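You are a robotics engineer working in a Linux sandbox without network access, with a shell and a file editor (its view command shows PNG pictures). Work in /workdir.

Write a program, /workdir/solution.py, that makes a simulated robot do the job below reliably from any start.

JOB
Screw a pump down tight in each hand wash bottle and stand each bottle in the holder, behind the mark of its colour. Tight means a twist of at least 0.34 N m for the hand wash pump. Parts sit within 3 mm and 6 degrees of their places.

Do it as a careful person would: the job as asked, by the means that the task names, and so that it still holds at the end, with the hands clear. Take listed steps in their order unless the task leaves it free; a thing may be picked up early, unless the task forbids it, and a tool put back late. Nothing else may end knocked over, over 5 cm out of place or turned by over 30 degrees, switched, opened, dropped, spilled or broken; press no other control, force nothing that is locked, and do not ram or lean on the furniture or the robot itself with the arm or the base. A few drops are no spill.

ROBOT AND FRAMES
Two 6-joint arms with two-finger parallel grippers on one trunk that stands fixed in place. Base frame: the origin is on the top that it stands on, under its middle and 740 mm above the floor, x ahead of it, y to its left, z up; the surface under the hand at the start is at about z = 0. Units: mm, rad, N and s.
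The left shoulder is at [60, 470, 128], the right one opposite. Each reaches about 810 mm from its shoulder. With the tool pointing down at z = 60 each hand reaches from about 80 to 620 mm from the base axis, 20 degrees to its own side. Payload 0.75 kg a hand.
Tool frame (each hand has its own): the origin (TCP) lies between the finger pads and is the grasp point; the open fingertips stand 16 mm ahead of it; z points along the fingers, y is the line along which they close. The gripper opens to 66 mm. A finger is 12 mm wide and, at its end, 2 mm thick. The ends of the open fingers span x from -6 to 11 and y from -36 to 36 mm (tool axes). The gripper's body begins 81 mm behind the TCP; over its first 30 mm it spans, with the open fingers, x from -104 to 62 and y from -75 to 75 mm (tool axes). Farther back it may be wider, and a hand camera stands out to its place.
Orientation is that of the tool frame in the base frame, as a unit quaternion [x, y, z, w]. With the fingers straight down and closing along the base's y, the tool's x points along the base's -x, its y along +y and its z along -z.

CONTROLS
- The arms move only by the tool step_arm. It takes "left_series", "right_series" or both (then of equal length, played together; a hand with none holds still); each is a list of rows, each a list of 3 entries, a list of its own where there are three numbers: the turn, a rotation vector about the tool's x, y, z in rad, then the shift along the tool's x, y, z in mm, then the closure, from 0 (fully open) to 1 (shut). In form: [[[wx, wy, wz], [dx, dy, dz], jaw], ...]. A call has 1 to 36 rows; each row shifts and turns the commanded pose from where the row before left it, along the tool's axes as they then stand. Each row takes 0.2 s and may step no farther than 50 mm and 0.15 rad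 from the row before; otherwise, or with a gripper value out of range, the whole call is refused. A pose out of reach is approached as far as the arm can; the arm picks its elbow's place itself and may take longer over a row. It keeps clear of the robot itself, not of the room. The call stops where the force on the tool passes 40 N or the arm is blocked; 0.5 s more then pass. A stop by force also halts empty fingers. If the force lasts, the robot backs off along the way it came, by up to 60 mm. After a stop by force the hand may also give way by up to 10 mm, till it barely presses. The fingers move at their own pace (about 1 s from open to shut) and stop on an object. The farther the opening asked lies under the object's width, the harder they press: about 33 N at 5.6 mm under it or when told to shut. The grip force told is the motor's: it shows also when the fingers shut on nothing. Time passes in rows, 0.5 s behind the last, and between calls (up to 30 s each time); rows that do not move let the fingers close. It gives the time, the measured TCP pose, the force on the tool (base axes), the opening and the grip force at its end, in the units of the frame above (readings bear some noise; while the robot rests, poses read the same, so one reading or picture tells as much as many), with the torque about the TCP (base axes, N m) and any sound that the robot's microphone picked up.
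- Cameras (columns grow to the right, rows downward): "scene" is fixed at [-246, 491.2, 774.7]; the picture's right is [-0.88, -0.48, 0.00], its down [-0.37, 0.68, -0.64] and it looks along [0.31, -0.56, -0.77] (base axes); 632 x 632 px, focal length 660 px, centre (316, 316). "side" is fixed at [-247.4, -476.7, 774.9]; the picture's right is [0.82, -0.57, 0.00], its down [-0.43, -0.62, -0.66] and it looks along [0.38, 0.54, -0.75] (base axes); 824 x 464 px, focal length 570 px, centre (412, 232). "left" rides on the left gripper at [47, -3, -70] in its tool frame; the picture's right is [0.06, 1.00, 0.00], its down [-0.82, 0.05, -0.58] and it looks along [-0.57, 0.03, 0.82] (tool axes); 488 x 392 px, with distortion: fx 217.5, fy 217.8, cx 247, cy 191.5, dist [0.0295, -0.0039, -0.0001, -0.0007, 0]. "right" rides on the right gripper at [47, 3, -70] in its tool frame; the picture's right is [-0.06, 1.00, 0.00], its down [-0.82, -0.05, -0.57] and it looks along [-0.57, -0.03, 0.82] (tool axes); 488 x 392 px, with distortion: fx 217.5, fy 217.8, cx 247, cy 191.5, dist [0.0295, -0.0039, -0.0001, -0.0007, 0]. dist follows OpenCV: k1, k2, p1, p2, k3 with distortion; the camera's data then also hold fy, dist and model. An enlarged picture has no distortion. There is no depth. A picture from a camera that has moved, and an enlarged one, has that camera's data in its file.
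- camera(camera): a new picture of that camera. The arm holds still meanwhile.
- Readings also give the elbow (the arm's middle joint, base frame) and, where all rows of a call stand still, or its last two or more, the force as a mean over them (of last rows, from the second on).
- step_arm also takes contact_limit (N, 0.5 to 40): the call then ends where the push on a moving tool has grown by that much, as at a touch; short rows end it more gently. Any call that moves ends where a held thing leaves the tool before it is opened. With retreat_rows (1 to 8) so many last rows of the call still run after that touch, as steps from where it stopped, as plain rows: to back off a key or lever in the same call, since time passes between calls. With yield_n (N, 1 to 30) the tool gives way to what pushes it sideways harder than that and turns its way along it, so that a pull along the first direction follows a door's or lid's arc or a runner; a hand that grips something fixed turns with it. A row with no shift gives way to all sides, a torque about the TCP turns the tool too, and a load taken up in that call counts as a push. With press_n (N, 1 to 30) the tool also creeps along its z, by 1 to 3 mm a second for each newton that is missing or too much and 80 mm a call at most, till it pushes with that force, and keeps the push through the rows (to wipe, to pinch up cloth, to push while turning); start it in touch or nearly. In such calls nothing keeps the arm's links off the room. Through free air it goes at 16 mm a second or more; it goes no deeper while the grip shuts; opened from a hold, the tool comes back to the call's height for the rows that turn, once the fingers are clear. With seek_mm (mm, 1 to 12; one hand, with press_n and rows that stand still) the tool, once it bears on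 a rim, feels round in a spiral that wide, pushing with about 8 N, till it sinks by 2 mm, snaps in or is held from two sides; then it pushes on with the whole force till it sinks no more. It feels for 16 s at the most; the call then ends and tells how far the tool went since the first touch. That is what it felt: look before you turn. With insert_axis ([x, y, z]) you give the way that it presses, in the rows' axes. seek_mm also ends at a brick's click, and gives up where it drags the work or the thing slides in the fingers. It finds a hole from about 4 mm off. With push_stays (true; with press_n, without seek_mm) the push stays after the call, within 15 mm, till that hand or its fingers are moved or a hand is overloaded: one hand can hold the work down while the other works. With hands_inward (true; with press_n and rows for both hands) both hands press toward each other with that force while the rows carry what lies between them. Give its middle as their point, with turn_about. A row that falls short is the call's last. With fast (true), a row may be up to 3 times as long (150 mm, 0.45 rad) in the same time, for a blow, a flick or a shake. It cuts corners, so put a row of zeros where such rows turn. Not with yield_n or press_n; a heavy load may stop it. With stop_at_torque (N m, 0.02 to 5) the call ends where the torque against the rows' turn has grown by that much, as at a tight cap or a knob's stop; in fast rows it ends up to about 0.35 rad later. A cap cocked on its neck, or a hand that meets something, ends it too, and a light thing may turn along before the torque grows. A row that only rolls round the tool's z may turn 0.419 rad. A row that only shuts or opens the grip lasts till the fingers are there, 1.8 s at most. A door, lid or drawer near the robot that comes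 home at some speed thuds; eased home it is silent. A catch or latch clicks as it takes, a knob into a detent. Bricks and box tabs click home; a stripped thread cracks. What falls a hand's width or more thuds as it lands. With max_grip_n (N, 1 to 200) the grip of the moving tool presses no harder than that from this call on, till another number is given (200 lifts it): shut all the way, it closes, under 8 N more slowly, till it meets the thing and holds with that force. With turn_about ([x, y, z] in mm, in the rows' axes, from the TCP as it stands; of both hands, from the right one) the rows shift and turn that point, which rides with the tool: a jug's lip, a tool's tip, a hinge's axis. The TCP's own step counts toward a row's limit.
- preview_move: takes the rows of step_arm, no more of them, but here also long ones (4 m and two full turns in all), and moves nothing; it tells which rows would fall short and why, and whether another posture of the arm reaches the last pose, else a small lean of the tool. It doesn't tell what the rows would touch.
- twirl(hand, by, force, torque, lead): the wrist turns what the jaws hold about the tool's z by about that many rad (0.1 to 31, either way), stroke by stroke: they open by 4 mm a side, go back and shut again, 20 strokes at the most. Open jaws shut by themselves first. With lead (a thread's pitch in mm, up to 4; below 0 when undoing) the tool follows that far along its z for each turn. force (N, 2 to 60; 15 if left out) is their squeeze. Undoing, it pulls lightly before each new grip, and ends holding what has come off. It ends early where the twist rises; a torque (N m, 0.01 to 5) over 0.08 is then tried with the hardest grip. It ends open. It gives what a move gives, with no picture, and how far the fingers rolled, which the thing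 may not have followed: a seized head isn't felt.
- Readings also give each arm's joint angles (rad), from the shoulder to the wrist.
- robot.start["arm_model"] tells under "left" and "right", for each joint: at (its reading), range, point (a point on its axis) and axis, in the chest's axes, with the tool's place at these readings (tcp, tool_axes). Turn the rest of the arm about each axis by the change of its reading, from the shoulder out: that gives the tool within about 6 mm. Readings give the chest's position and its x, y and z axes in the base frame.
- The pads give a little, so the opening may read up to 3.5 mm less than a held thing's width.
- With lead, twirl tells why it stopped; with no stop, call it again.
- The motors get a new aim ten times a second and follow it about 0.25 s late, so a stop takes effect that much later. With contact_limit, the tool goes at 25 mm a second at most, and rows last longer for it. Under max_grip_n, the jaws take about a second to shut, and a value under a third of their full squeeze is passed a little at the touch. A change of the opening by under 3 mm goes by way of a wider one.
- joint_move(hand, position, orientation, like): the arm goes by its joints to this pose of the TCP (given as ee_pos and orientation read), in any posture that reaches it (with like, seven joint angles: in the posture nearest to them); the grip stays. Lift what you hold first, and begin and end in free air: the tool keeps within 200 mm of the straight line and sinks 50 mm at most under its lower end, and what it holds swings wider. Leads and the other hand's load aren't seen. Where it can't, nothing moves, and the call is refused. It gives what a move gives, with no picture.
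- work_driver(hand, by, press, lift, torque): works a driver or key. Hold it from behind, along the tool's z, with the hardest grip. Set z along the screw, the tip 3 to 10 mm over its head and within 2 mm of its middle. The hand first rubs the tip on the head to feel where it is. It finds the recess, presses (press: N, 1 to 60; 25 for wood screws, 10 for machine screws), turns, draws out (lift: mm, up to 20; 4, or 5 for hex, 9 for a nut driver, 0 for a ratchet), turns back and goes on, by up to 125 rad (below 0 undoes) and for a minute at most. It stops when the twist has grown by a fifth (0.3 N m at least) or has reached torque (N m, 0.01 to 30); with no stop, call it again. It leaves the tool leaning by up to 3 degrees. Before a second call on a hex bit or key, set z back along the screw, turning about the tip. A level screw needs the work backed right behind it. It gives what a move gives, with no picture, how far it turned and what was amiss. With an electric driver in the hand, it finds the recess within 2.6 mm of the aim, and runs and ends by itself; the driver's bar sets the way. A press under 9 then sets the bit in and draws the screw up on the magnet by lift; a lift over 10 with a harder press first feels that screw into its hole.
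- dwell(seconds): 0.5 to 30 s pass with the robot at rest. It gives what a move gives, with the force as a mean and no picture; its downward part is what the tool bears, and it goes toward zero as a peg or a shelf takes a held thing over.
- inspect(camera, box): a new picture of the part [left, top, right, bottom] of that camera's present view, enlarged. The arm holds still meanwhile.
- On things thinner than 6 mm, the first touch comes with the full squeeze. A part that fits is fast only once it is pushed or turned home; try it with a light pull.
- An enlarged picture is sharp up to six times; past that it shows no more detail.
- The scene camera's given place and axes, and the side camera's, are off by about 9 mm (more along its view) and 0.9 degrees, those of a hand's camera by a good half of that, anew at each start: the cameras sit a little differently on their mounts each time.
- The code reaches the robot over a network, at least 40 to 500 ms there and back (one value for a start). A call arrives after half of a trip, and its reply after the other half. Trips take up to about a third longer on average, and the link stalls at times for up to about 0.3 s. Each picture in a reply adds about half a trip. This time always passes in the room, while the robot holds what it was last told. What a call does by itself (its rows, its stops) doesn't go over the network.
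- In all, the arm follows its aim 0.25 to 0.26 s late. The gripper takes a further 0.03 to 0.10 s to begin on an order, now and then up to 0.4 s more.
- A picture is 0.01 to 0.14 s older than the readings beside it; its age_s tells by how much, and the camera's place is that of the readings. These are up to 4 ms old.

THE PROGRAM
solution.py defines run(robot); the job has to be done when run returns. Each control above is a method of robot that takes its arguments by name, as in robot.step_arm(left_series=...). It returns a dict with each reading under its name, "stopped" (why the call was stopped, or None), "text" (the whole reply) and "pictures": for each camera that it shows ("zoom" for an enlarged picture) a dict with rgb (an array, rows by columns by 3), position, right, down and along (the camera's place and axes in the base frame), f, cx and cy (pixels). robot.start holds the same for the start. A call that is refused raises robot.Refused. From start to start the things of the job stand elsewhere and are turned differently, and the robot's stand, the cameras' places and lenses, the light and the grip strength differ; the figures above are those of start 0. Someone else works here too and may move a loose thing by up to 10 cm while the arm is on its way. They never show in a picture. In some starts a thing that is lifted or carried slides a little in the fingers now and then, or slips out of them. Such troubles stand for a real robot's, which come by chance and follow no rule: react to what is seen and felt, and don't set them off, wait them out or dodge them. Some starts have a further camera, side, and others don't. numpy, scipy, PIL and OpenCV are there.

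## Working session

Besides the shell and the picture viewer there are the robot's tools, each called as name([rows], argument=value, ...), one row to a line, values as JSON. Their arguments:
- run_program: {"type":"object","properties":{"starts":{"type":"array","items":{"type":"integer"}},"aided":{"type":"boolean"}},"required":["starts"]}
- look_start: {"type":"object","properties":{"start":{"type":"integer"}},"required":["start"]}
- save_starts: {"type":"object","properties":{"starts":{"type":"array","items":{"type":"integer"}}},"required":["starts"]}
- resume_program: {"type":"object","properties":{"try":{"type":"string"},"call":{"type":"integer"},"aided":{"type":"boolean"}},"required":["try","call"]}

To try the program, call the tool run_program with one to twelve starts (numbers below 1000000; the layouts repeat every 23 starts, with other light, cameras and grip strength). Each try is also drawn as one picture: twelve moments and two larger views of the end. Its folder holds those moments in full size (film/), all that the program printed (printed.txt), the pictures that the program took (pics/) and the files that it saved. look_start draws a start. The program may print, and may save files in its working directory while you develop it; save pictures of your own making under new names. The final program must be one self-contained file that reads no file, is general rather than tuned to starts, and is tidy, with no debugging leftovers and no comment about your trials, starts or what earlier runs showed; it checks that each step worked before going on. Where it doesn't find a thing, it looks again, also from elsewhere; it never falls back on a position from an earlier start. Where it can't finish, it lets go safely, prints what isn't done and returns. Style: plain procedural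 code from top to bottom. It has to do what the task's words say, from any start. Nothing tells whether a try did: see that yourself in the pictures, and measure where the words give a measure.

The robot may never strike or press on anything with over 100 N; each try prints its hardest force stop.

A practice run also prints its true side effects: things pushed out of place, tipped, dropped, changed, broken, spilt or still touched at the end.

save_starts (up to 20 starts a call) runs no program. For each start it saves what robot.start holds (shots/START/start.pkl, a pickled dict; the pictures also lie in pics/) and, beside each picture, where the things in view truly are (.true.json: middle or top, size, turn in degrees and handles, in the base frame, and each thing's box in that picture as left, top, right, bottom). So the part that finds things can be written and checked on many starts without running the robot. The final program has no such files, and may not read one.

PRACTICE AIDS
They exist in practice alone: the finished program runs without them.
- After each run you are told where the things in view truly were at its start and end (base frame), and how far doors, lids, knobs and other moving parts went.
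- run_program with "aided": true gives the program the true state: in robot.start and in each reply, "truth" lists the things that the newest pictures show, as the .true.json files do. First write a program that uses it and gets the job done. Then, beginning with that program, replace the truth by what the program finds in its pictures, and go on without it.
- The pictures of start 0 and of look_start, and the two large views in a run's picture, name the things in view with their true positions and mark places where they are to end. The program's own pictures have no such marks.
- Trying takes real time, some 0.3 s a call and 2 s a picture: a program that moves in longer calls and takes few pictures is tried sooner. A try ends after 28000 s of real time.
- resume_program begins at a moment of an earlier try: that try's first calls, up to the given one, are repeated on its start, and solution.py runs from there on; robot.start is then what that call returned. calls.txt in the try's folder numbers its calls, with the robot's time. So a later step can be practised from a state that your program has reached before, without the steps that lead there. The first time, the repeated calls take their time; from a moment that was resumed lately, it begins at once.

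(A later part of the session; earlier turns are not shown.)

```bash
cd /workdir; python3 -c "import mujoco; print(mujoco.__version__)"; cat > lay.py <<'E'
import json,pickle,numpy as np
for s in range(40):
    st=pickle.load(open(f'shots/{s}/start.pkl','rb'))
    t=json.load(open(f'shots/{s}/pics/000_scene.true.json'))['things']
    print(s,list(st['pictures'].keys()), st['left_ee_pos'], st['right_ee_pos'], st['chest position'], st['arm_model']['left']['point'][1])
    print('    ',' | '.join(f"{x['name'].split()[-1]} {x['centre']} {x['yaw']}" +(f" {x['size']}" if s<3 or 1 and x['name'].split()[-1] in('bottle',) else '') for x in t))
    p=st['pictures']['scene']; print('     scene',p['position'],p['rgb'].shape,p['f'], st['pictures']['left']['rgb'].shape, st['pictures']['left']['f'])
E
python3 lay.py
```

```text
3.10.0
0 ['scene', 'right', 'left', 'side'] [345.1, 74.7, 244.7] [321.4, -145.6, 249.2] [-0.1, 0.1, 127.6] [60.0, 470.0, 0.0]
     holder [193.0, -36.0, 14.0] -76.0 [190.0, 100.0, 28.0] | bottle [36.0, -140.0, 56.0] -24.0 [58.0, 58.0, 112.0] | bottle [130.0, 126.0, 56.0] -89.0 [58.0, 58.0, 112.0] | pump [80.0, 261.0, 11.0] -131.0 [59.0, 32.0, 128.0] | pump [124.0, -269.0, 11.0] -79.0 [59.0, 32.0, 128.0] | leaflet [433.0, -50.0, 133.0] -79.0 [420.0, 193.0, 265.0]
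     scene [-246.   491.2  774.7] (632, 632, 3) 660.5 (392, 488, 3) 217.5
1 ['scene', 'right', 'left', 'side'] [344.9, 237.0, 246.7] [283.4, -48.2, 261.7] [0.1, -0.1, 127.9] [60.0, 470.0, 0.0]
     holder [229.0, 90.0, 14.0] 94.0 [190.0, 100.0, 28.0] | bottle [184.0, -84.0, 56.0] -143.0 [58.0, 58.0, 112.0] | bottle [28.0, 134.0, 56.0] -76.0 [58.0, 58.0, 112.0] | pump [106.0, 286.0, 11.0] -76.0 [59.0, 32.0, 128.0] | pump [175.0, -297.0, 11.0] -93.0 [59.0, 32.0, 128.0] | leaflet [456.0, 79.0, 133.0] -98.0 [420.0, 193.0, 265.0]
     scene [-179.1  549.3  790.7] (632, 632, 3) 671.4 (392, 488, 3) 217.5
2 ['scene', 'right', 'left', 'side'] [281.9, 215.0, 298.5] [343.8, -72.4, 214.0] [0.0, 0.1, 127.9] [60.0, 470.0, 0.0]
     holder [183.0, 46.0, 14.0] -85.0 [190.0, 100.0, 28.0] | bottle [124.0, -102.0, 56.0] -83.0 [58.0, 58.0, 112.0] | bottle [3.0, 129.0, 56.0] -106.0 [58.0, 58.0, 112.0] | pump [171.0, 280.0, 11.0] -124.0 [59.0, 32.0, 128.0] | pump [122.0, -230.0, 11.0] -55.0 [59.0, 32.0, 128.0] | leaflet [425.0, -21.0, 133.0] -97.0 [420.0, 193.0, 265.0]
     scene [-150.4  522.9  802.6] (632, 632, 3) 658.0 (392, 488, 3) 217.5
3 ['scene', 'right', 'left', 'side'] [323.8, 141.3, 239.1] [318.0, -152.7, 272.9] [0.0, 0.1, 127.9] [60.0, 470.0, 0.0]
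     holder [206.0, 40.0, 14.0] -84.0 | bottle [193.0, -127.0, 56.0] -25.0 [58.0, 58.0, 112.0] | bottle [-3.0, 130.0, 56.0] -90.0 [58.0, 58.0, 112.0] | pump [204.0, 215.0, 11.0] -80.0 | pump [175.0, -272.0, 11.0] -62.0 | leaflet [421.0, -9.0, 133.0] -88.0
     scene [-143.8  464.5  823.2] (632, 632, 3) 651.4 (392, 488, 3) 217.5
4 ['scene', 'right', 'left', 'side'] [290.5, 302.3, 318.5] [394.9, -470.1, 202.1] [0.1, -0.0, 128.0] [60.0, 470.0, 0.0]
     holder [145.0, 80.0, 14.0] -80.0 | bottle [143.0, -130.0, 56.0] 62.0 [58.0, 58.0, 112.0] | bottle [178.0, 231.0, 56.0] -79.0 [58.0, 58.0, 112.0] | pump [28.0, 319.0, 11.0] -116.0 | pump [219.0, -245.0, 11.0] -78.0 | leaflet [455.0, 113.0, 133.0] -82.0
     scene [-318.8 -641.5  845.8] (632, 632, 3) 477.2 (392, 488, 3) 217.5
5 ['scene', 'right', 'left', 'side'] [287.2, 11.3, 214.1] [370.7, -315.6, 217.4] [0.1, -0.0, 128.0] [60.0, 470.0, 0.0]
     holder [180.0, -56.0, 14.0] 141.0 | bottle [21.0, -135.0, 56.0] -62.0 [58.0, 58.0, 112.0] | bottle [25.0, 102.0, 56.0] -101.0 [58.0, 58.0, 112.0] | pump [105.0, 202.0, 11.0] -86.0 | pump [126.0, -280.0, 11.0] -104.0 | leaflet [445.0, -15.0, 133.0] -97.0
     scene [-186.1 -461.3  875.2] (632, 632, 3) 531.9 (392, 488, 3) 217.5
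6 ['scene', 'right', 'left', 'side'] [394.5, 468.8, 202.2] [309.0, -282.4, 338.8] [-0.1, 0.2, 128.0] [60.0, 470.0, 0.0]
     holder [163.0, -66.0, 14.0] -101.0 | bottle [20.0, -141.0, 56.0] -68.0 [58.0, 58.0, 112.0] | bottle [188.0, 123.0, 56.0] -122.0 [58.0, 58.0, 112.0] | pump [46.0, 133.0, 11.0] -140.0 | pump [129.0, -347.0, 11.0] -106.0 | leaflet [422.0, 36.0, 133.0] -82.0
     scene [-148.7 -577.5  902. ] (632, 632, 3) 736.5 (392, 488, 3) 217.5
7 ['scene', 'right', 'left', 'side'] [348.5, 462.2, 238.0] [394.9, -469.0, 202.0] [-0.1, 0.0, 127.8] [60.0, 470.0, 0.0]
     holder [220.0, 145.0, 14.0] -88.0 | bottle [68.0, 93.0, 56.0] 51.0 [58.0, 58.0, 112.0] | bottle [65.0, 215.0, 56.0] 43.0 [58.0, 58.0, 112.0] | pump [206.0, 359.0, 11.0] -137.0 | pump [193.0, -104.0, 11.0] -107.0
     scene [-652.2 1137.7 1253. ] (632, 632, 3) 868.2 (392, 488, 3) 217.5
8 ['scene', 'right', 'left', 'side'] [345.2, 72.8, 244.6] [337.7, -244.9, 216.7] [-0.3, -0.1, 128.0] [60.0, 470.0, 0.0]
     holder [184.0, -58.0, 14.0] -87.0 | bottle [65.0, -139.0, 56.0] -70.0 [58.0, 58.0, 112.0] | bottle [105.0, 128.0, 56.0] -34.0 [58.0, 58.0, 112.0] | pump [166.0, 248.0, 11.0] -105.0 | pump [126.0, -275.0, 11.0] -90.0 | leaflet [386.0, -48.0, 133.0] -100.0
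     scene [-392.7 -792.7  884.6] (632, 632, 3) 868.2 (392, 488, 3) 217.5
9 ['scene', 'right', 'left', 'side'] [336.6, 105.1, 214.6] [330.0, -120.9, 214.9] [-0.0, -0.1, 128.0] [60.0, 470.0, 0.0]
     holder [148.0, -38.0, 14.0] -65.0 | bottle [-4.0, -211.0, 56.0] -95.0 [58.0, 58.0, 112.0] | bottle [67.0, 181.0, 56.0] 9.0 [58.0, 58.0, 112.0] | pump [196.0, 269.0, 11.0] -132.0 | pump [240.0, -240.0, 11.0] -93.0 | leaflet [399.0, 64.0, 133.0] -95.0
     scene [-209.7 -486.8  836. ] (632, 632, 3) 706.2 (392, 488, 3) 217.5
10 ['scene', 'right', 'left', 'side'] [342.3, 81.0, 213.9] [367.4, -196.0, 215.5] [0.2, 0.2, 127.9] [60.0, 470.0, 0.0]
     holder [185.0, 23.0, 14.0] -82.0 | bottle [170.0, -152.0, 56.0] 174.0 [58.0, 58.0, 112.0] | bottle [15.0, 145.0, 56.0] -94.0 [58.0, 58.0, 112.0] | pump [130.0, 207.0, 11.0] -89.0 | pump [144.0, -302.0, 11.0] -48.0 | leaflet [381.0, 108.0, 133.0] -87.0
     scene [-299.   479.   708.9] (632, 632, 3) 763.3 (392, 488, 3) 217.5
11 ['scene', 'right', 'left', 'side'] [282.4, 61.7, 270.5] [286.3, -208.7, 280.5] [-0.1, 0.1, 128.1] [60.0, 470.0, 0.0]
     holder [205.0, -86.0, 14.0] 105.0 | bottle [51.0, -137.0, 56.0] -60.0 [58.0, 58.0, 112.0] | bottle [150.0, 107.0, 56.0] -88.0 [58.0, 58.0, 112.0] | pump [206.0, 265.0, 11.0] -107.0 | pump [123.0, -323.0, 11.0] -79.0 | leaflet [439.0, -17.0, 133.0] -93.0
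     scene [-168.4 -440.7  862.7] (632, 632, 3) 696.2 (392, 488, 3) 217.5
12 ['scene', 'right', 'left', 'side'] [371.3, 403.6, 263.5] [287.1, 6.5, 213.5] [-0.2, -0.1, 127.9] [60.0, 470.0, 0.0]
     holder [224.0, 81.0, 14.0] -107.0 | bottle [71.0, -144.0, 56.0] 68.0 [58.0, 58.0, 112.0] | bottle [17.0, 196.0, 56.0] -54.0 [58.0, 58.0, 112.0] | pump [203.0, 307.0, 11.0] -113.0 | pump [109.0, -269.0, 11.0] -79.0 | leaflet [450.0, 130.0, 133.0] -93.0
     scene [-488.  -511.   645.9] (632, 632, 3) 633.8 (392, 488, 3) 217.5
13 ['scene', 'right', 'left', 'side'] [362.4, 475.7, 237.0] [287.0, 3.4, 213.3] [-0.0, -0.1, 128.0] [60.0, 470.0, 0.0]
     holder [201.0, 65.0, 14.0] -79.0 | bottle [68.0, -103.0, 56.0] -157.0 [58.0, 58.0, 112.0] | bottle [156.0, 265.0, 56.0] -109.0 [58.0, 58.0, 112.0] | pump [277.0, 407.0, 11.0] -95.0 | pump [131.0, -209.0, 11.0] -104.0 | leaflet [464.0, 132.0, 133.0] -91.0
     scene [-956.1 -853.4 1010.3] (632, 632, 3) 868.2 (392, 488, 3) 217.5
14 ['scene', 'right', 'left', 'side'] [293.3, 198.1, 279.5] [347.6, -53.2, 213.4] [-0.0, 0.0, 127.9] [60.0, 470.0, 0.0]
     holder [227.0, 40.0, 14.0] -92.0 | bottle [112.0, -96.0, 56.0] 3.0 [58.0, 58.0, 112.0] | bottle [58.0, 102.0, 56.0] 126.0 [58.0, 58.0, 112.0] | pump [213.0, 306.0, 11.0] -130.0 | pump [100.0, -186.0, 11.0] -90.0 | leaflet [420.0, -36.0, 133.0] -93.0
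     scene [-180.5 -340.   837.6] (632, 632, 3) 624.3 (392, 488, 3) 217.5
15 ['scene', 'right', 'left', 'side'] [309.6, 403.7, 281.5] [395.2, -470.9, 202.2] [-0.1, -0.0, 127.9] [60.0, 470.0, 0.0]
     holder [193.0, 66.0, 14.0] -97.0 | bottle [3.0, -124.0, 56.0] 160.0 [58.0, 58.0, 112.0] | bottle [20.0, 197.0, 56.0] 89.0 [58.0, 58.0, 112.0] | pump [84.0, 313.0, 11.0] -68.0 | pump [164.0, -140.0, 11.0] -43.0 | leaflet [430.0, 33.0, 133.0] -85.0
     scene [-622.1  829.2 1510.8] (632, 632, 3) 868.2 (392, 488, 3) 217.5
16 ['scene', 'right', 'left', 'side'] [294.1, 197.6, 304.2] [281.5, -58.7, 266.3] [-0.0, -0.1, 128.1] [60.0, 470.0, 0.0]
     holder [238.0, 42.0, 14.0] -96.0 | bottle [135.0, -112.0, 56.0] -87.0 [58.0, 58.0, 112.0] | bottle [68.0, 179.0, 56.0] 95.0 [58.0, 58.0, 112.0] | pump [162.0, 285.0, 11.0] -71.0 | pump [284.0, -237.0, 11.0] -68.0 | leaflet [435.0, 90.0, 133.0] -96.0
     scene [-279.9 -511.5  778.8] (632, 632, 3) 698.3 (392, 488, 3) 217.5
17 ['scene', 'right', 'left', 'side'] [322.8, 144.5, 256.4] [339.3, -90.1, 213.9] [0.0, 0.2, 128.0] [60.0, 470.0, 0.0]
     holder [213.0, 28.0, 14.0] -81.0 | bottle [34.0, -206.0, 56.0] 93.0 [58.0, 58.0, 112.0] | bottle [92.0, 151.0, 56.0] -130.0 [58.0, 58.0, 112.0] | pump [227.0, 336.0, 11.0] -100.0 | pump [306.0, -244.0, 11.0] -87.0 | leaflet [473.0, 41.0, 133.0] -94.0
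     scene [-281.3 -530.5  771.5] (632, 632, 3) 719.4 (392, 488, 3) 217.5
18 ['scene', 'right', 'left', 'side'] [351.0, 227.2, 215.9] [394.6, -468.2, 210.3] [0.1, 0.1, 127.9] [60.0, 470.0, 0.0]
     holder [157.0, 11.0, 14.0] -89.0 | bottle [100.0, -147.0, 56.0] -121.0 [58.0, 58.0, 112.0] | bottle [189.0, 186.0, 56.0] -78.0 [58.0, 58.0, 112.0] | pump [135.0, 322.0, 11.0] -137.0 | pump [229.0, -203.0, 11.0] -67.0 | leaflet [467.0, -28.0, 133.0] -90.0
     scene [-459.1  688.2 1091.3] (632, 632, 3) 868.2 (392, 488, 3) 217.5
19 ['scene', 'right', 'left', 'side'] [374.1, 184.9, 214.6] [325.7, -132.1, 214.9] [0.2, 0.1, 128.0] [60.0, 470.0, 0.0]
     holder [194.0, 17.0, 14.0] -97.0 | bottle [145.0, -133.0, 56.0] -102.0 [58.0, 58.0, 112.0] | bottle [227.0, 174.0, 56.0] 27.0 [58.0, 58.0, 112.0] | pump [66.0, 302.0, 11.0] -88.0 | pump [99.0, -295.0, 11.0] -59.0 | leaflet [412.0, 41.0, 133.0] -92.0
     scene [-387.4 -609.3  642.8] (632, 632, 3) 663.0 (392, 488, 3) 217.5
20 ['scene', 'right', 'left', 'side'] [302.5, 289.7, 310.0] [287.3, 1.3, 213.0] [-0.0, 0.1, 128.1] [60.0, 470.0, 0.0]
     holder [217.0, 68.0, 14.0] -68.0 | bottle [88.0, -99.0, 56.0] -125.0 [58.0, 58.0, 112.0] | bottle [5.0, 150.0, 56.0] -74.0 [58.0, 58.0, 112.0] | pump [183.0, 340.0, 11.0] -125.0 | pump [269.0, -245.0, 11.0] -99.0 | leaflet [446.0, 87.0, 133.0] -84.0
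     scene [-459.  -704.5 1039.8] (632, 632, 3) 853.4 (392, 488, 3) 217.5
21 ['scene', 'right', 'left', 'side'] [440.8, 333.1, 215.1] [283.3, -43.1, 242.3] [-0.1, -0.0, 128.1] [60.0, 470.0, 0.0]
     holder [210.0, 17.0, 14.0] -83.0 | bottle [0.0, -160.0, 56.0] -166.0 [58.0, 58.0, 112.0] | bottle [18.0, 130.0, 56.0] -125.0 [58.0, 58.0, 112.0] | pump [170.0, 252.0, 11.0] -83.0 | pump [216.0, -162.0, 11.0] -98.0 | leaflet [421.0, -45.0, 133.0] -90.0
     scene [-398.   581.   696.1] (632, 632, 3) 697.0 (392, 488, 3) 217.5
22 ['scene', 'right', 'left', 'side'] [305.5, 286.6, 312.3] [394.7, -469.4, 202.4] [0.1, -0.1, 127.9] [60.0, 470.0, 0.0]
     holder [186.0, 62.0, 14.0] -103.0 | bottle [118.0, -137.0, 56.0] -173.0 [58.0, 58.0, 112.0] | bottle [23.0, 217.0, 56.0] 85.0 [58.0, 58.0, 112.0] | pump [176.0, 313.0, 11.0] -131.0 | pump [175.0, -237.0, 11.0] -88.0 | leaflet [406.0, 5.0, 133.0] -88.0
     scene [-350.   480.2  868.3] (632, 632, 3) 692.1 (392, 488, 3) 217.5
23 ['scene', 'right', 'left', 'side'] [343.9, 77.2, 214.1] [318.5, -151.0, 215.4] [-0.1, 0.0, 128.0] [60.0, 470.0, 0.0]
     holder [193.0, -36.0, 14.0] -76.0 | bottle [36.0, -140.0, 56.0] -24.0 [58.0, 58.0, 112.0] | bottle [130.0, 126.0, 56.0] -89.0 [58.0, 58.0, 112.0] | pump [80.0, 261.0, 11.0] -131.0 | pump [124.0, -269.0, 11.0] -79.0 | leaflet [433.0, -50.0, 133.0] -79.0
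     scene [-685.2  671.7  789.4] (632, 632, 3) 868.2 (392, 488, 3) 217.5
24 ['scene', 'right', 'left', 'side'] [384.0, 282.3, 216.4] [284.7, -40.5, 262.5] [0.0, 0.2, 128.0] [60.0, 470.0, 0.0]
     holder [229.0, 90.0, 14.0] 94.0 | bottle [184.0, -84.0, 56.0] -143.0 [58.0, 58.0, 112.0] | bottle [28.0, 134.0, 56.0] -76.0 [58.0, 58.0, 112.0] | pump [106.0, 286.0, 11.0] -76.0 | pump [175.0, -297.0, 11.0] -93.0 | leaflet [456.0, 79.0, 133.0] -98.0
     scene [-202.9  434.6  867.1] (632, 632, 3) 687.6 (392, 488, 3) 217.5
25 ['scene', 'right', 'left', 'side'] [280.4, 216.8, 299.2] [283.6, -46.1, 249.3] [0.0, 0.0, 128.0] [60.0, 470.0, 0.0]
     holder [183.0, 46.0, 14.0] -85.0 | bottle [124.0, -102.0, 56.0] -83.0 [58.0, 58.0, 112.0] | bottle [3.0, 129.0, 56.0] -106.0 [58.0, 58.0, 112.0] | pump [171.0, 280.0, 11.0] -124.0 | pump [122.0, -230.0, 11.0] -55.0 | leaflet [425.0, -21.0, 133.0] -97.0
     scene [-311.   469.7  771.1] (632, 632, 3) 759.7 (392, 488, 3) 217.5
26 ['scene', 'right', 'left', 'side'] [321.0, 147.5, 236.1] [315.4, -158.2, 264.5] [-0.0, -0.1, 128.1] [60.0, 470.0, 0.0]
     holder [206.0, 40.0, 14.0] -84.0 | bottle [193.0, -127.0, 56.0] -25.0 [58.0, 58.0, 112.0] | bottle [-3.0, 130.0, 56.0] -90.0 [58.0, 58.0, 112.0] | pump [204.0, 215.0, 11.0] -80.0 | pump [175.0, -272.0, 11.0] -62.0 | leaflet [421.0, -9.0, 133.0] -88.0
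     scene [-279.3  574.2  651.1] (632, 632, 3) 678.7 (392, 488, 3) 217.5
27 ['scene', 'right', 'left', 'side'] [339.9, 319.0, 247.5] [286.8, -3.7, 213.6] [0.0, 0.0, 128.0] [60.0, 470.0, 0.0]
     holder [145.0, 80.0, 14.0] -81.0 | bottle [143.0, -130.0, 56.0] 62.0 [58.0, 58.0, 112.0] | bottle [178.0, 231.0, 56.0] -79.0 [58.0, 58.0, 112.0] | pump [28.0, 319.0, 11.0] -116.0 | pump [219.0, -245.0, 11.0] -78.0 | leaflet [455.0, 113.0, 133.0] -82.0
     scene [-327.8  571.2  752.1] (632, 632, 3) 713.8 (392, 488, 3) 217.5
28 ['scene', 'right', 'left', 'side'] [351.0, 31.3, 214.0] [295.9, -296.1, 313.4] [-0.1, -0.1, 127.9] [60.0, 470.0, 0.0]
     holder [180.0, -56.0, 14.0] 141.0 | bottle [21.0, -135.0, 56.0] -62.0 [58.0, 58.0, 112.0] | bottle [25.0, 102.0, 56.0] -101.0 [58.0, 58.0, 112.0] | pump [105.0, 202.0, 11.0] -86.0 | pump [125.0, -280.0, 11.0] -104.0 | leaflet [445.0, -15.0, 133.0] -97.0
     scene [-652.8 -687.1  847.1] (632, 632, 3) 791.9 (392, 488, 3) 217.5
29 ['scene', 'right', 'left', 'side'] [394.6, 468.9, 202.2] [294.1, -298.0, 338.7] [-0.0, -0.1, 127.9] [60.0, 470.0, 0.0]
     holder [163.0, -66.0, 14.0] -101.0 | bottle [20.0, -141.0, 56.0] -68.0 [58.0, 58.0, 112.0] | bottle [188.0, 123.0, 56.0] -122.0 [58.0, 58.0, 112.0] | pump [46.0, 133.0, 11.0] -140.0 | pump [130.0, -347.0, 11.0] -106.0 | leaflet [422.0, 36.0, 133.0] -82.0
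     scene [-969.3  968.  1179.7] (632, 632, 3) 868.2 (392, 488, 3) 217.5
30 ['scene', 'right', 'left', 'side'] [342.7, 486.5, 295.9] [394.7, -469.0, 201.9] [0.0, -0.0, 128.0] [60.0, 470.0, 0.0]
     holder [220.0, 145.0, 14.0] -88.0 | bottle [68.0, 93.0, 56.0] 51.0 [58.0, 58.0, 112.0] | bottle [65.0, 215.0, 56.0] 43.0 [58.0, 58.0, 112.0] | pump [206.0, 359.0, 11.0] -137.0 | pump [193.0, -104.0, 11.0] -107.0
     scene [-428.8 -462.3  881.7] (632, 632, 3) 808.1 (392, 488, 3) 217.5
31 ['scene', 'right', 'left', 'side'] [347.2, 61.3, 213.6] [313.1, -161.3, 215.8] [0.1, -0.2, 127.8] [60.0, 470.0, 0.0]
     holder [184.0, -58.0, 14.0] -87.0 | bottle [65.0, -139.0, 56.0] -70.0 [58.0, 58.0, 112.0] | bottle [105.0, 128.0, 56.0] -34.0 [58.0, 58.0, 112.0] | pump [166.0, 248.0, 11.0] -105.0 | pump [126.0, -275.0, 11.0] -90.0 | leaflet [386.0, -48.0, 133.0] -100.0
     scene [-241.  -349.   840.3] (632, 632, 3) 658.5 (392, 488, 3) 217.5
32 ['scene', 'right', 'left', 'side'] [339.1, 98.8, 246.7] [304.8, -177.8, 236.5] [-0.1, -0.0, 128.0] [60.0, 470.0, 0.0]
     holder [148.0, -38.0, 14.0] -65.0 | bottle [-4.0, -211.0, 56.0] -95.0 [58.0, 58.0, 112.0] | bottle [67.0, 181.0, 56.0] 9.0 [58.0, 58.0, 112.0] | pump [196.0, 269.0, 11.0] -132.0 | pump [240.0, -240.0, 11.0] -93.0 | leaflet [399.0, 64.0, 133.0] -95.0
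     scene [-423.4  590.8  653.6] (632, 632, 3) 649.8 (392, 488, 3) 217.5
33 ['scene', 'right', 'left', 'side'] [332.5, 116.7, 214.9] [351.8, -223.7, 215.9] [-0.2, -0.1, 127.9] [60.0, 470.0, 0.0]
     holder [185.0, 23.0, 14.0] -82.0 | bottle [170.0, -152.0, 56.0] 174.0 [58.0, 58.0, 112.0] | bottle [15.0, 145.0, 56.0] -94.0 [58.0, 58.0, 112.0] | pump [130.0, 207.0, 11.0] -89.0 | pump [144.0, -302.0, 11.0] -48.0 | leaflet [381.0, 108.0, 133.0] -87.0
     scene [-298.   479.1  721.4] (632, 632, 3) 773.4 (392, 488, 3) 217.5
34 ['scene', 'right', 'left', 'side'] [282.6, 59.4, 269.0] [311.8, -279.4, 284.7] [0.0, 0.0, 128.1] [60.0, 470.0, 0.0]
     holder [205.0, -86.0, 14.0] 105.0 | bottle [51.0, -137.0, 56.0] -60.0 [58.0, 58.0, 112.0] | bottle [150.0, 107.0, 56.0] -88.0 [58.0, 58.0, 112.0] | pump [206.0, 265.0, 11.0] -107.0 | pump [123.0, -323.0, 11.0] -79.0 | leaflet [439.0, -17.0, 133.0] -93.0
     scene [-286.2 -548.6  720.2] (632, 632, 3) 629.4 (392, 488, 3) 217.5
35 ['scene', 'right', 'left', 'side'] [353.5, 300.5, 278.1] [286.9, -8.9, 213.6] [0.1, 0.4, 127.9] [60.0, 470.0, 0.0]
     holder [224.0, 81.0, 14.0] -107.0 | bottle [71.0, -144.0, 56.0] 68.0 [58.0, 58.0, 112.0] | bottle [17.0, 196.0, 56.0] -54.0 [58.0, 58.0, 112.0] | pump [203.0, 307.0, 11.0] -113.0 | pump [109.0, -269.0, 11.0] -79.0 | leaflet [450.0, 130.0, 133.0] -93.0
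     scene [-286.3 -644.3  589.7] (632, 632, 3) 765.5 (392, 488, 3) 217.5
36 ['scene', 'right', 'left', 'side'] [319.7, 345.5, 298.6] [394.4, -469.8, 201.9] [0.2, -0.1, 128.0] [60.0, 470.0, 0.0]
     holder [201.0, 65.0, 14.0] -79.0 | bottle [68.0, -103.0, 56.0] -157.0 [58.0, 58.0, 112.0] | bottle [155.0, 265.0, 56.0] -109.0 [58.0, 58.0, 112.0] | pump [277.0, 407.0, 11.0] -95.0 | pump [131.0, -209.0, 11.0] -104.0 | leaflet [464.0, 132.0, 133.0] -91.0
     scene [-192.1 -517.8  969.7] (632, 632, 3) 814.3 (392, 488, 3) 217.5
37 ['scene', 'right', 'left', 'side'] [321.8, 267.7, 271.3] [286.8, -7.7, 213.4] [-0.1, -0.2, 128.1] [60.0, 470.0, 0.0]
     holder [227.0, 40.0, 14.0] -92.0 | bottle [112.0, -96.0, 56.0] 3.0 [58.0, 58.0, 112.0] | bottle [58.0, 102.0, 56.0] 126.0 [58.0, 58.0, 112.0] | pump [213.0, 306.0, 11.0] -130.0 | pump [100.0, -186.0, 11.0] -90.0 | leaflet [420.0, -36.0, 133.0] -93.0
     scene [-330.8 -334.3  774.6] (632, 632, 3) 710.4 (392, 488, 3) 217.5
38 ['scene', 'right', 'left', 'side'] [287.8, 423.0, 285.1] [395.0, -471.1, 202.3] [-0.2, -0.2, 127.9] [60.0, 470.0, 0.0]
     holder [193.0, 66.0, 14.0] -97.0 | bottle [3.0, -124.0, 56.0] 160.0 [58.0, 58.0, 112.0] | bottle [20.0, 197.0, 56.0] 89.0 [58.0, 58.0, 112.0] | pump [84.0, 313.0, 11.0] -68.0 | pump [164.0, -140.0, 11.0] -43.0
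     scene [-487.5  630.7  660. ] (632, 632, 3) 723.4 (392, 488, 3) 217.5
39 ['scene', 'right', 'left', 'side'] [291.2, 201.3, 303.2] [336.3, -101.7, 215.6] [-0.0, 0.0, 128.1] [60.0, 470.0, 0.0]
     holder [238.0, 42.0, 14.0] -96.0 | bottle [135.0, -112.0, 56.0] -87.0 [58.0, 58.0, 112.0] | bottle [68.0, 179.0, 56.0] 95.0 [58.0, 58.0, 112.0] | pump [162.0, 285.0, 11.0] -71.0 | pump [284.0, -237.0, 11.0] -68.0 | leaflet [435.0, 90.0, 133.0] -96.0
     scene [-323.8  555.7  750.7] (632, 632, 3) 790.6 (392, 488, 3) 217.5
```

```bash
cd /workdir; mkdir -p v; cat > mont.py <<'E'
import sys,cv2,numpy as np
def mont(files,out,cols,w,h):
    ims=[]
    for f in files:
        im=cv2.imread(f) if isinstance(f,str) else f
        if im is None: im=np.zeros((h,w,3),np.uint8)
        s=min(w/im.shape[1],h/im.shape[0])
        im=cv2.resize(im,None,fx=s,fy=s,interpolation=cv2.INTER_AREA if s<1 else cv2.INTER_CUBIC)
        c=np.zeros((h,w,3),np.uint8); c[:im.shape[0],:im.shape[1]]=im[:h,:w]
        if isinstance(f,str): cv2.putText(c,f[-34:],(3,14),0,0.45,(0,255,255),1)
        ims.append(c)
    while len(ims)%cols: ims.append(np.zeros((h,w,3),np.uint8))
    cv2.imwrite(out,np.vstack([np.hstack(ims[i:i+cols]) for i in range(0,len(ims),cols)]))
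if __name__=='__main__':
    mont(sys.argv[5:],sys.argv[1],int(sys.argv[2]),int(sys.argv[3]),int(sys.argv[4]))
E
python3 mont.py v/a.png 4 480 480 $(for i in 0 1 2 3 4 5 6 7 8 9 10 11; do echo shots/$i/pics/000_scene.png; done)
python3 mont.py v/b.png 4 480 480 $(for i in 12 13 14 15 16 17 18 19 20 21 22 23; do echo shots/$i/pics/000_scene.png; done)
```

```text
(no output)
```

View /workdir/v/a.png

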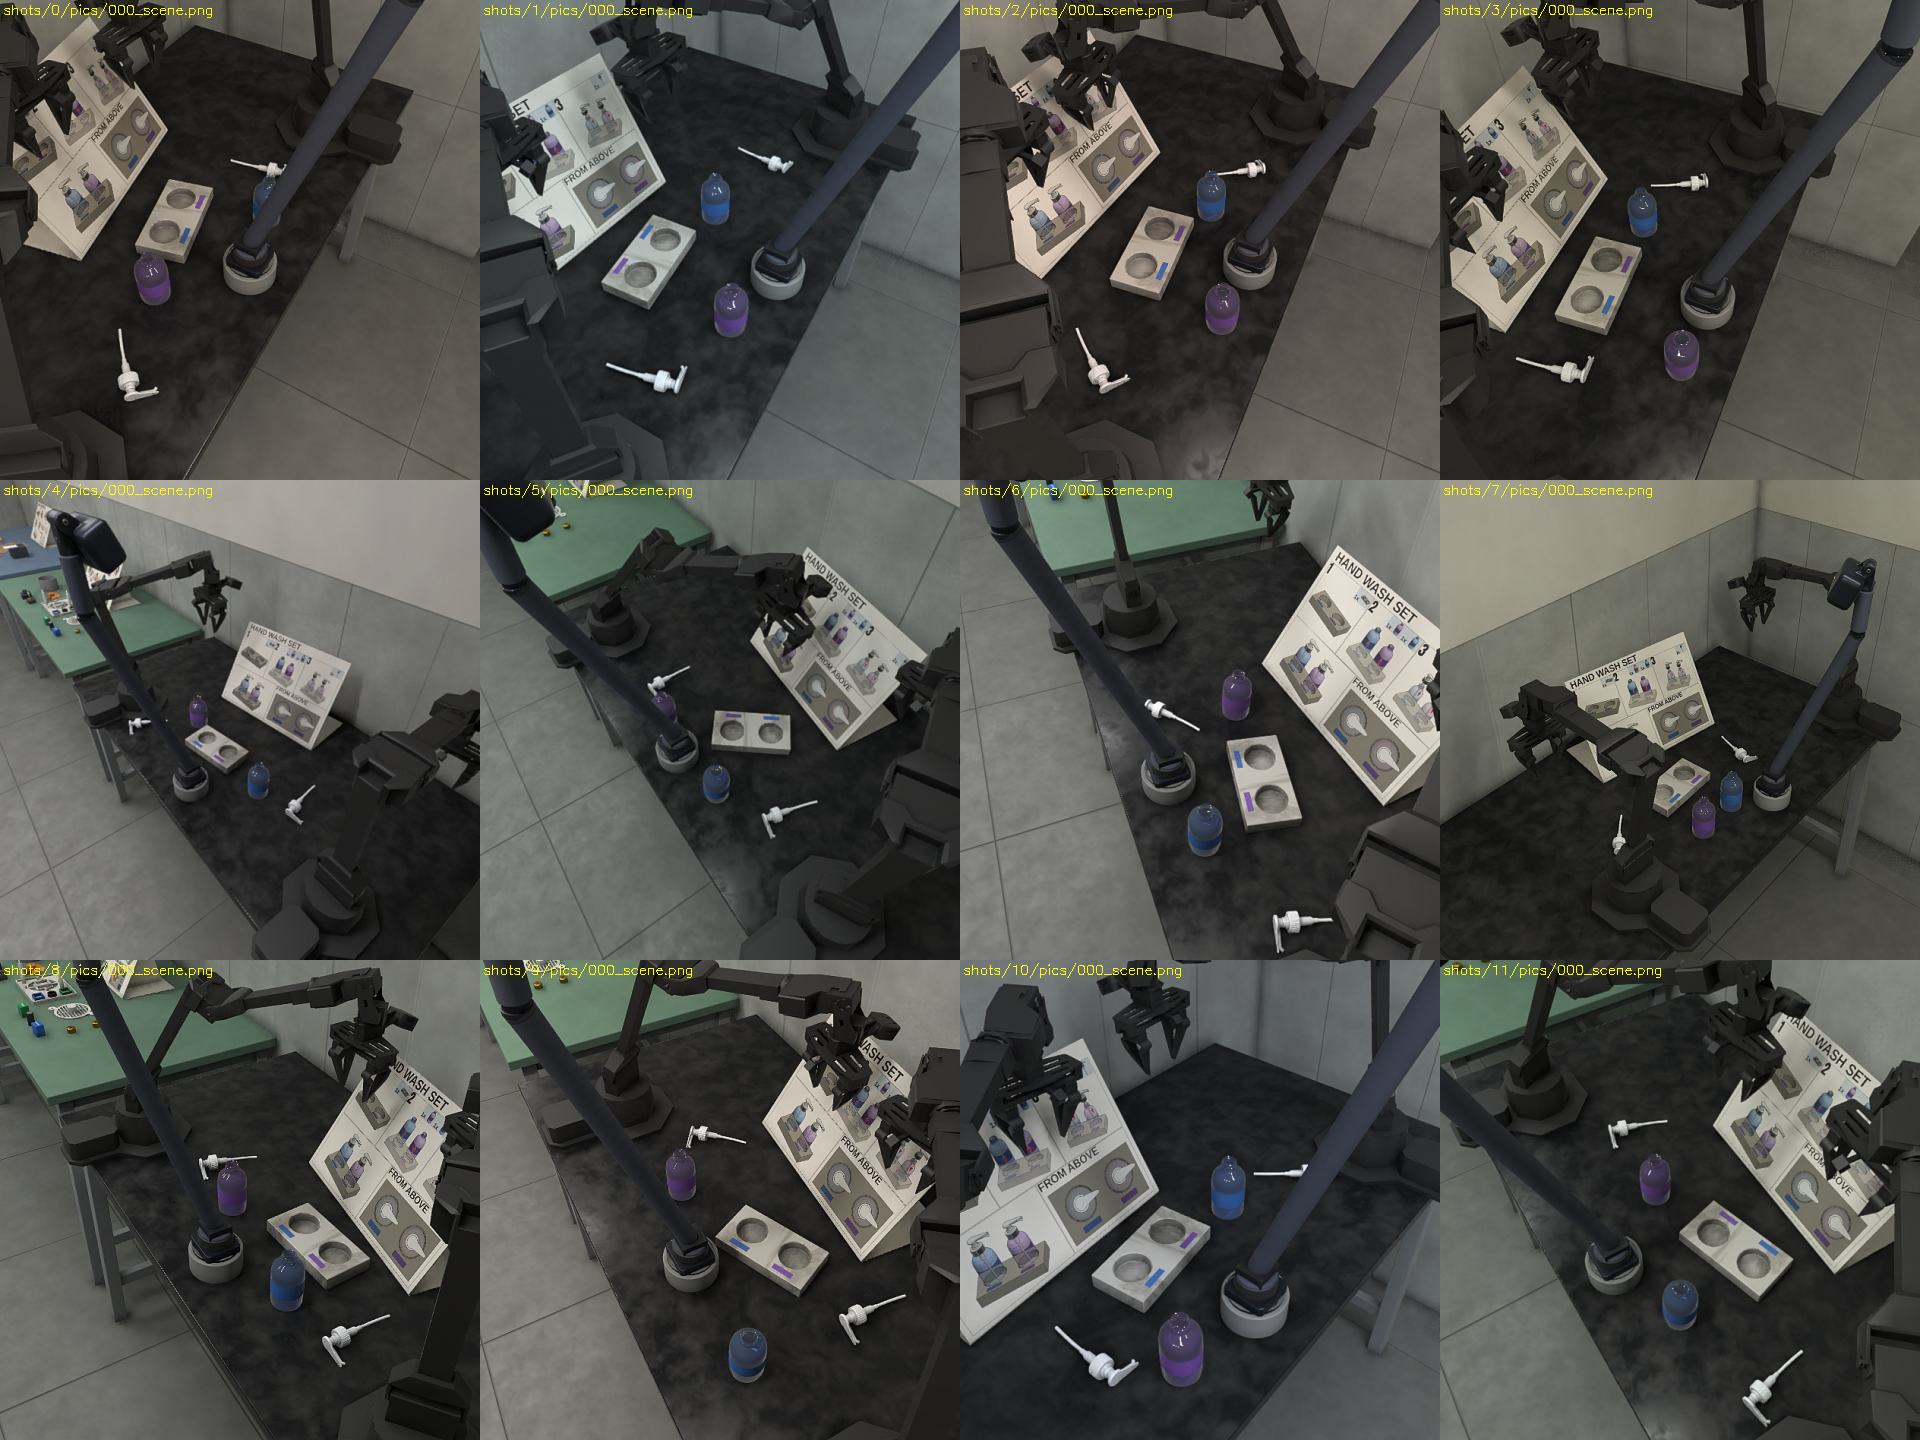

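View /workdir/v/b.png

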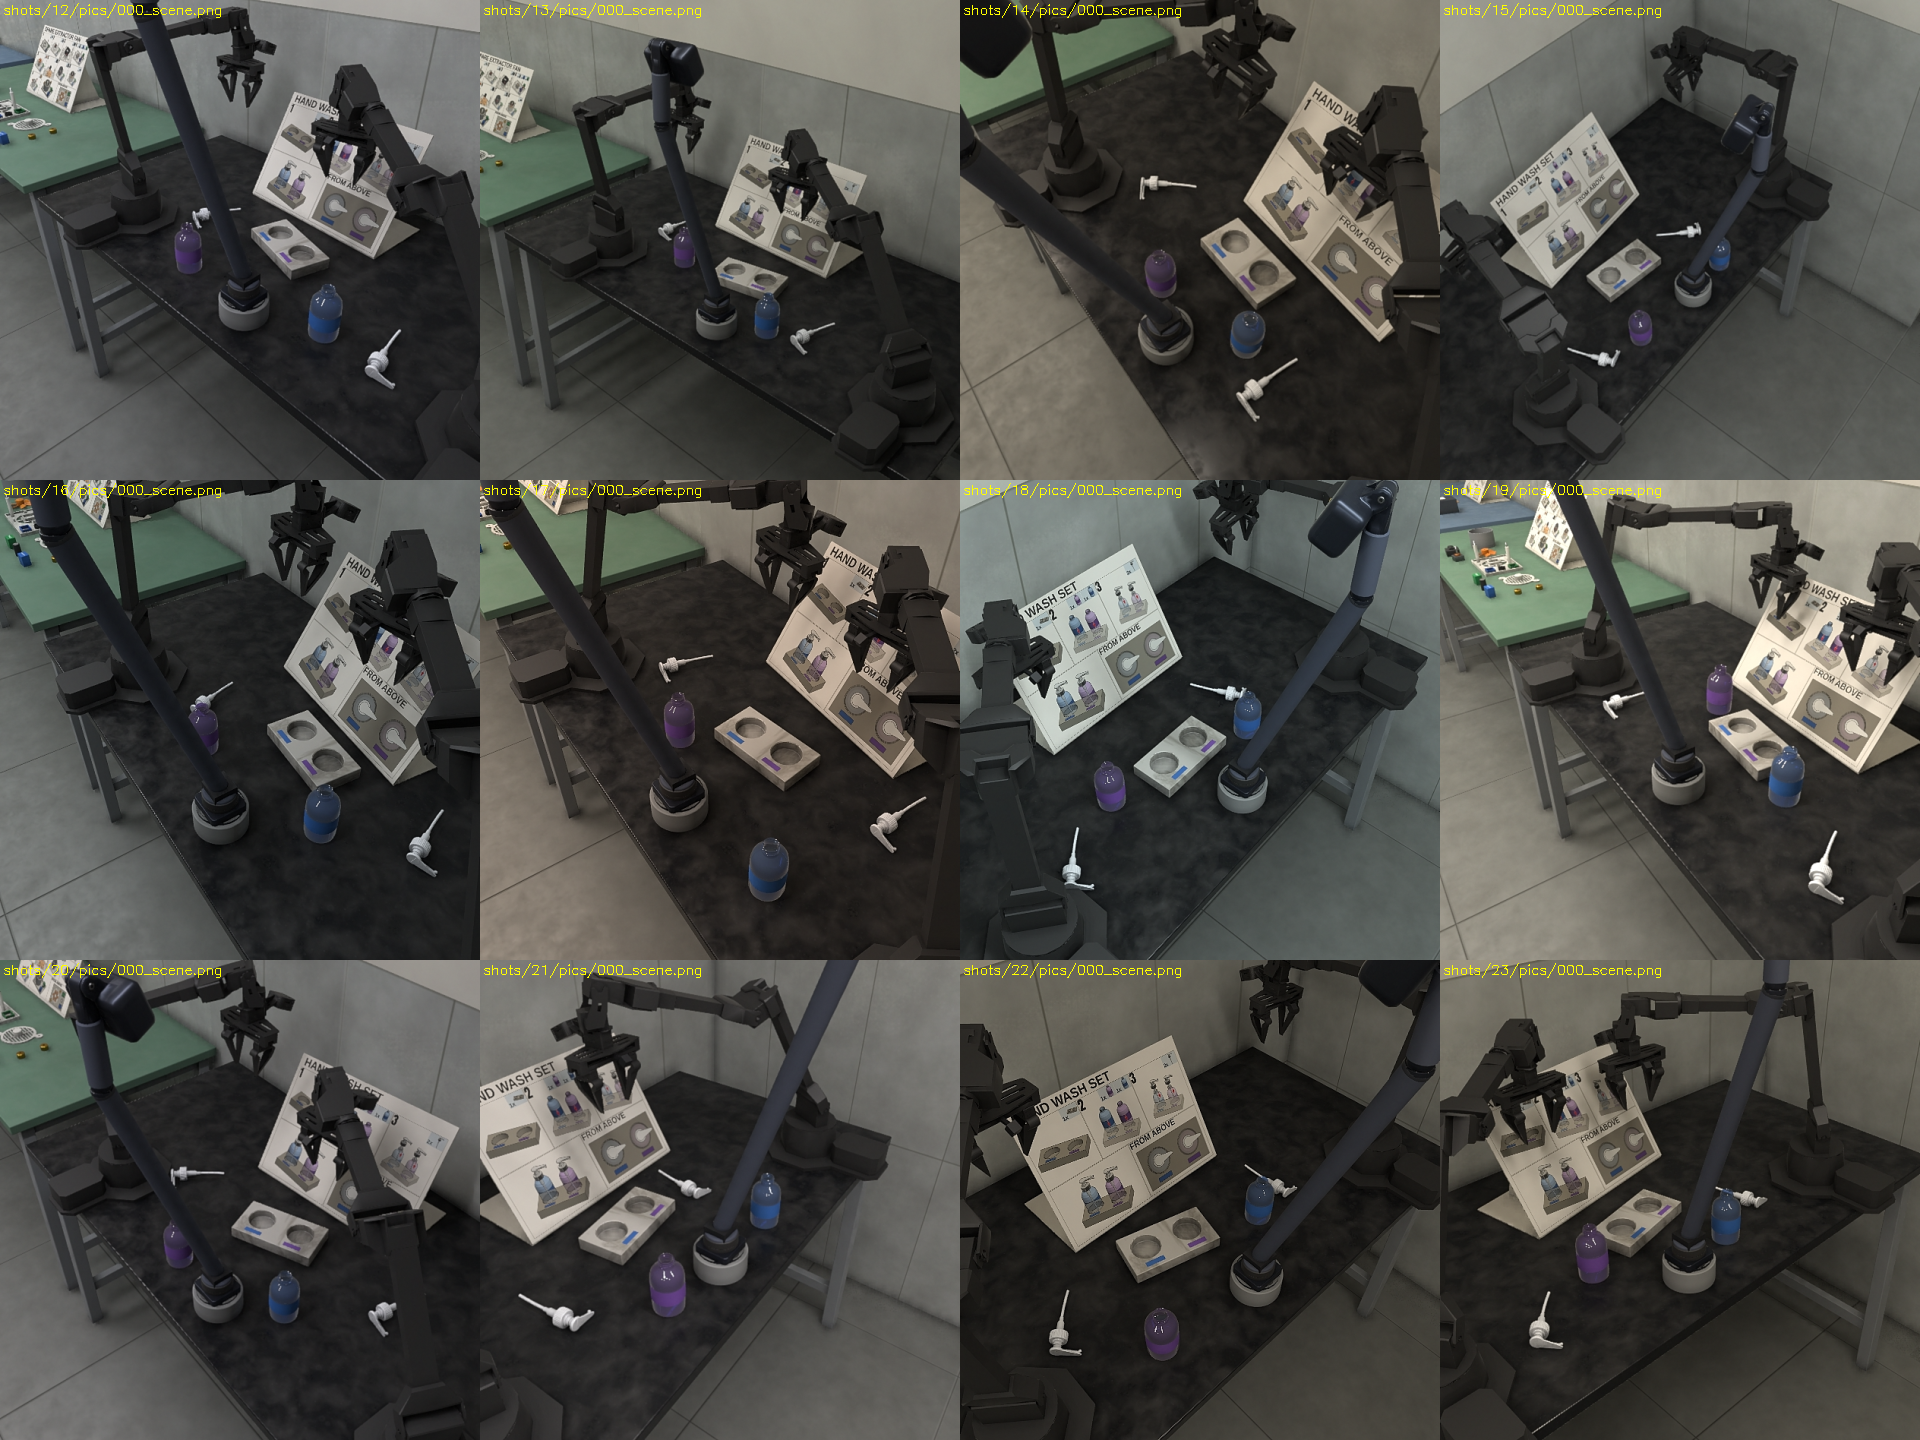

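```bash
cd /workdir; cat > solution.py <<'E'
import numpy as np, os, sys
def proj(p,X):
    d=np.array(X,float)-p['position']
    z=d@p['along']
    return np.array([p['cx']+p['f']*(d@p['right'])/z,p['cy']+p['f']*(d@p['down'])/z]),z
def run(robot):
    s=robot.start
    print(os.getcwd(), [m for m in dir(robot) if not m.startswith('_')])
    print(s.get('truth'))
    T=s['truth']
    T=T['things'] if isinstance(T,dict) else T
    r=robot.step_arm(left_series=[[[0,0,0],[0,0,0],0]]*3)
    print(r['text']); print(r.keys())
    r=robot.step_arm(left_series=[[[0,0,0],[0,0,0],0]]*3)
    print(r['left_ee_pos'],r['left_orientation'])
    r=robot.step_arm(left_series=[[[0,0,0],[0,30,-10],0]]*10,right_series=[[[0,0,0],[0,-30,-10],0]]*10)
    print(r['text'])
    for i in range(3):
        r=robot.step_arm(left_series=[[[0,0,0],[0,0,0],0]]*3)
        print(r['left_ee_pos'],r['left_orientation'],r['time_s'])
    for cam in('scene','side'):
        p=s['pictures'][cam]
        for t in T:
            c,z=proj(p,t['centre'])
            h=max(t['size'])*0.6*p['f']/z
            H,W=p['rgb'].shape[:2]
            box=[int(max(0,c[0]-h)),int(max(0,c[1]-h)),int(min(W,c[0]+h)),int(min(H,c[1]+h))]
            r=robot.inspect(camera=cam,box=box)
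            print(cam,t['name'],box,{k:(v if k!='rgb' else v.shape) for k,v in r['pictures']['zoom'].items()},r['time_s'])
    print(r['text'])
E
```

```text
(no output)
```

run_program(starts=[3], aided=true)

```text
start 3: the program crashed; ended at 11 s after 7 calls; force stops 0; side effects: none; picture: runs/004_start3/film.png
truly, at the start (base frame, mm): bottle holder middle [206.0, 40.0, 14.0], turned -84.0 degrees; hand wash bottle middle [193.0, -127.0, 56.0], turned -25.0 degrees; hand wash bottle middle [-3.0, 130.0, 56.0], turned -90.0 degrees; hand wash pump middle [204.0, 215.0, 11.0], turned -80.0 degrees; hand wash pump middle [175.0, -272.0, 11.0], turned -62.0 degrees; hand wash leaflet middle [421.0, -9.0, 133.0], turned -88.0 degrees
truly, at the end (base frame, mm): bottle holder middle [206.0, 40.0, 14.0], turned -84.0 degrees; hand wash bottle middle [193.0, -127.0, 56.0], turned -25.0 degrees; hand wash bottle middle [-3.0, 130.0, 56.0], turned -90.0 degrees; hand wash pump middle [204.0, 215.0, 11.0], turned -80.0 degrees; hand wash pump middle [175.0, -272.0, 11.0], turned -62.0 degrees
, -0.008]
right_contact_force: [-0.4, -1.8, -1.3]
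right_mean force: [-1.32, -1.87, -1.26]
right_torque: [0.04, -0.01, -0.02]
right_grip_width: 66.2
right_grip_force: 0.1
right_joint angles: [0.888, 0.208, 0.0, 1.15, 0.002, 1.808, 0.885]
right_elbow: [134.5, -381.4, 409.2]
left joints allow a turn about the tool's z of: [3.84, -2.094]
chest position: [0.0, 0.1, 127.9]
chest axes: [[1.0, 0.0, 0.0], [0.0, 1.0, 0.0], [0.0, 0.0, 1.0]]
dict_keys(['stopped', 'text', 'time_s', 'left_ee_pos', 'left_orientation', 'left_contact_force', 'left_mean force', 'left_torque', 'left_grip_width', 'left_grip_force', 'left_joint angles', 'left_elbow', 'right_ee_pos', 'right_orientation', 'right_contact_force', 'right_mean force', 'right_torque', 'right_grip_width', 'right_grip_force', 'right_joint angles', 'right_elbow', "left joints allow a turn about the tool's z of", 'chest position', 'chest axes', 'truth', 'pictures'])
[324.4, 140.5, 238.6] [0.003, 1.0, 0.006, -0.004]
time_s: 5.7
left_ee_pos: [325.2, 441.2, 337.6]
left_orientation: [0.0, 1.0, 0.002, -0.017]
left_contact_force: [0.8, 0.3, -2.5]
left_torque: [0.01, -0.01, 0.05]
left_grip_width: 65.8
left_grip_force: 0.2
left_joint angles: [0.108, -0.222, 0.0, 1.442, 0.0, 1.957, 0.108]
left_elbow: [54.4, 470.4, 435.5]
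right_ee_pos: [320.4, -450.2, 374.5]
right_orientation: [-0.001, 1.0, -0.002, -0.013]
right_contact_force: [-2.6, 0.2, -4.1]
right_torque: [0.02, -0.01, -0.01]
right_grip_width: 66.2
right_grip_force: 0.1
right_joint angles: [0.077, -0.192, 0.0, 1.276, -0.002, 2.086, 0.073]
right_elbow: [60.3, -472.3, 435.2]
left joints allow a turn about the tool's z of: [3.142, -2.967]
right joints allow a turn about the tool's z of: [2.967, -2.967]
chest position: [0.0, 0.1, 127.9]
chest axes: [[1.0, 0.0, 0.0], [0.0, 1.0, 0.0], [0.0, 0.0, 1.0]]
[325.3, 441.5, 338.0] [0.0, 1.0, 0.002, -0.017] 7.2
[325.3, 441.5, 338.3] [0.0, 1.0, 0.002, -0.016] 8.7
[325.1, 441.5, 338.5] [0.0, 1.0, 0.002, -0.016] 10.2
Traceback (most recent call last):
  File "solution.py", line 29, in run
    print(cam,t['name'],box,{k:(v if k!='rgb' else v.shape) for k,v in r['pictures']['zoom'].items()},r['time_s'])
                                                                                                      ~^^^^^^^^^^
KeyError: 'time_s'
```

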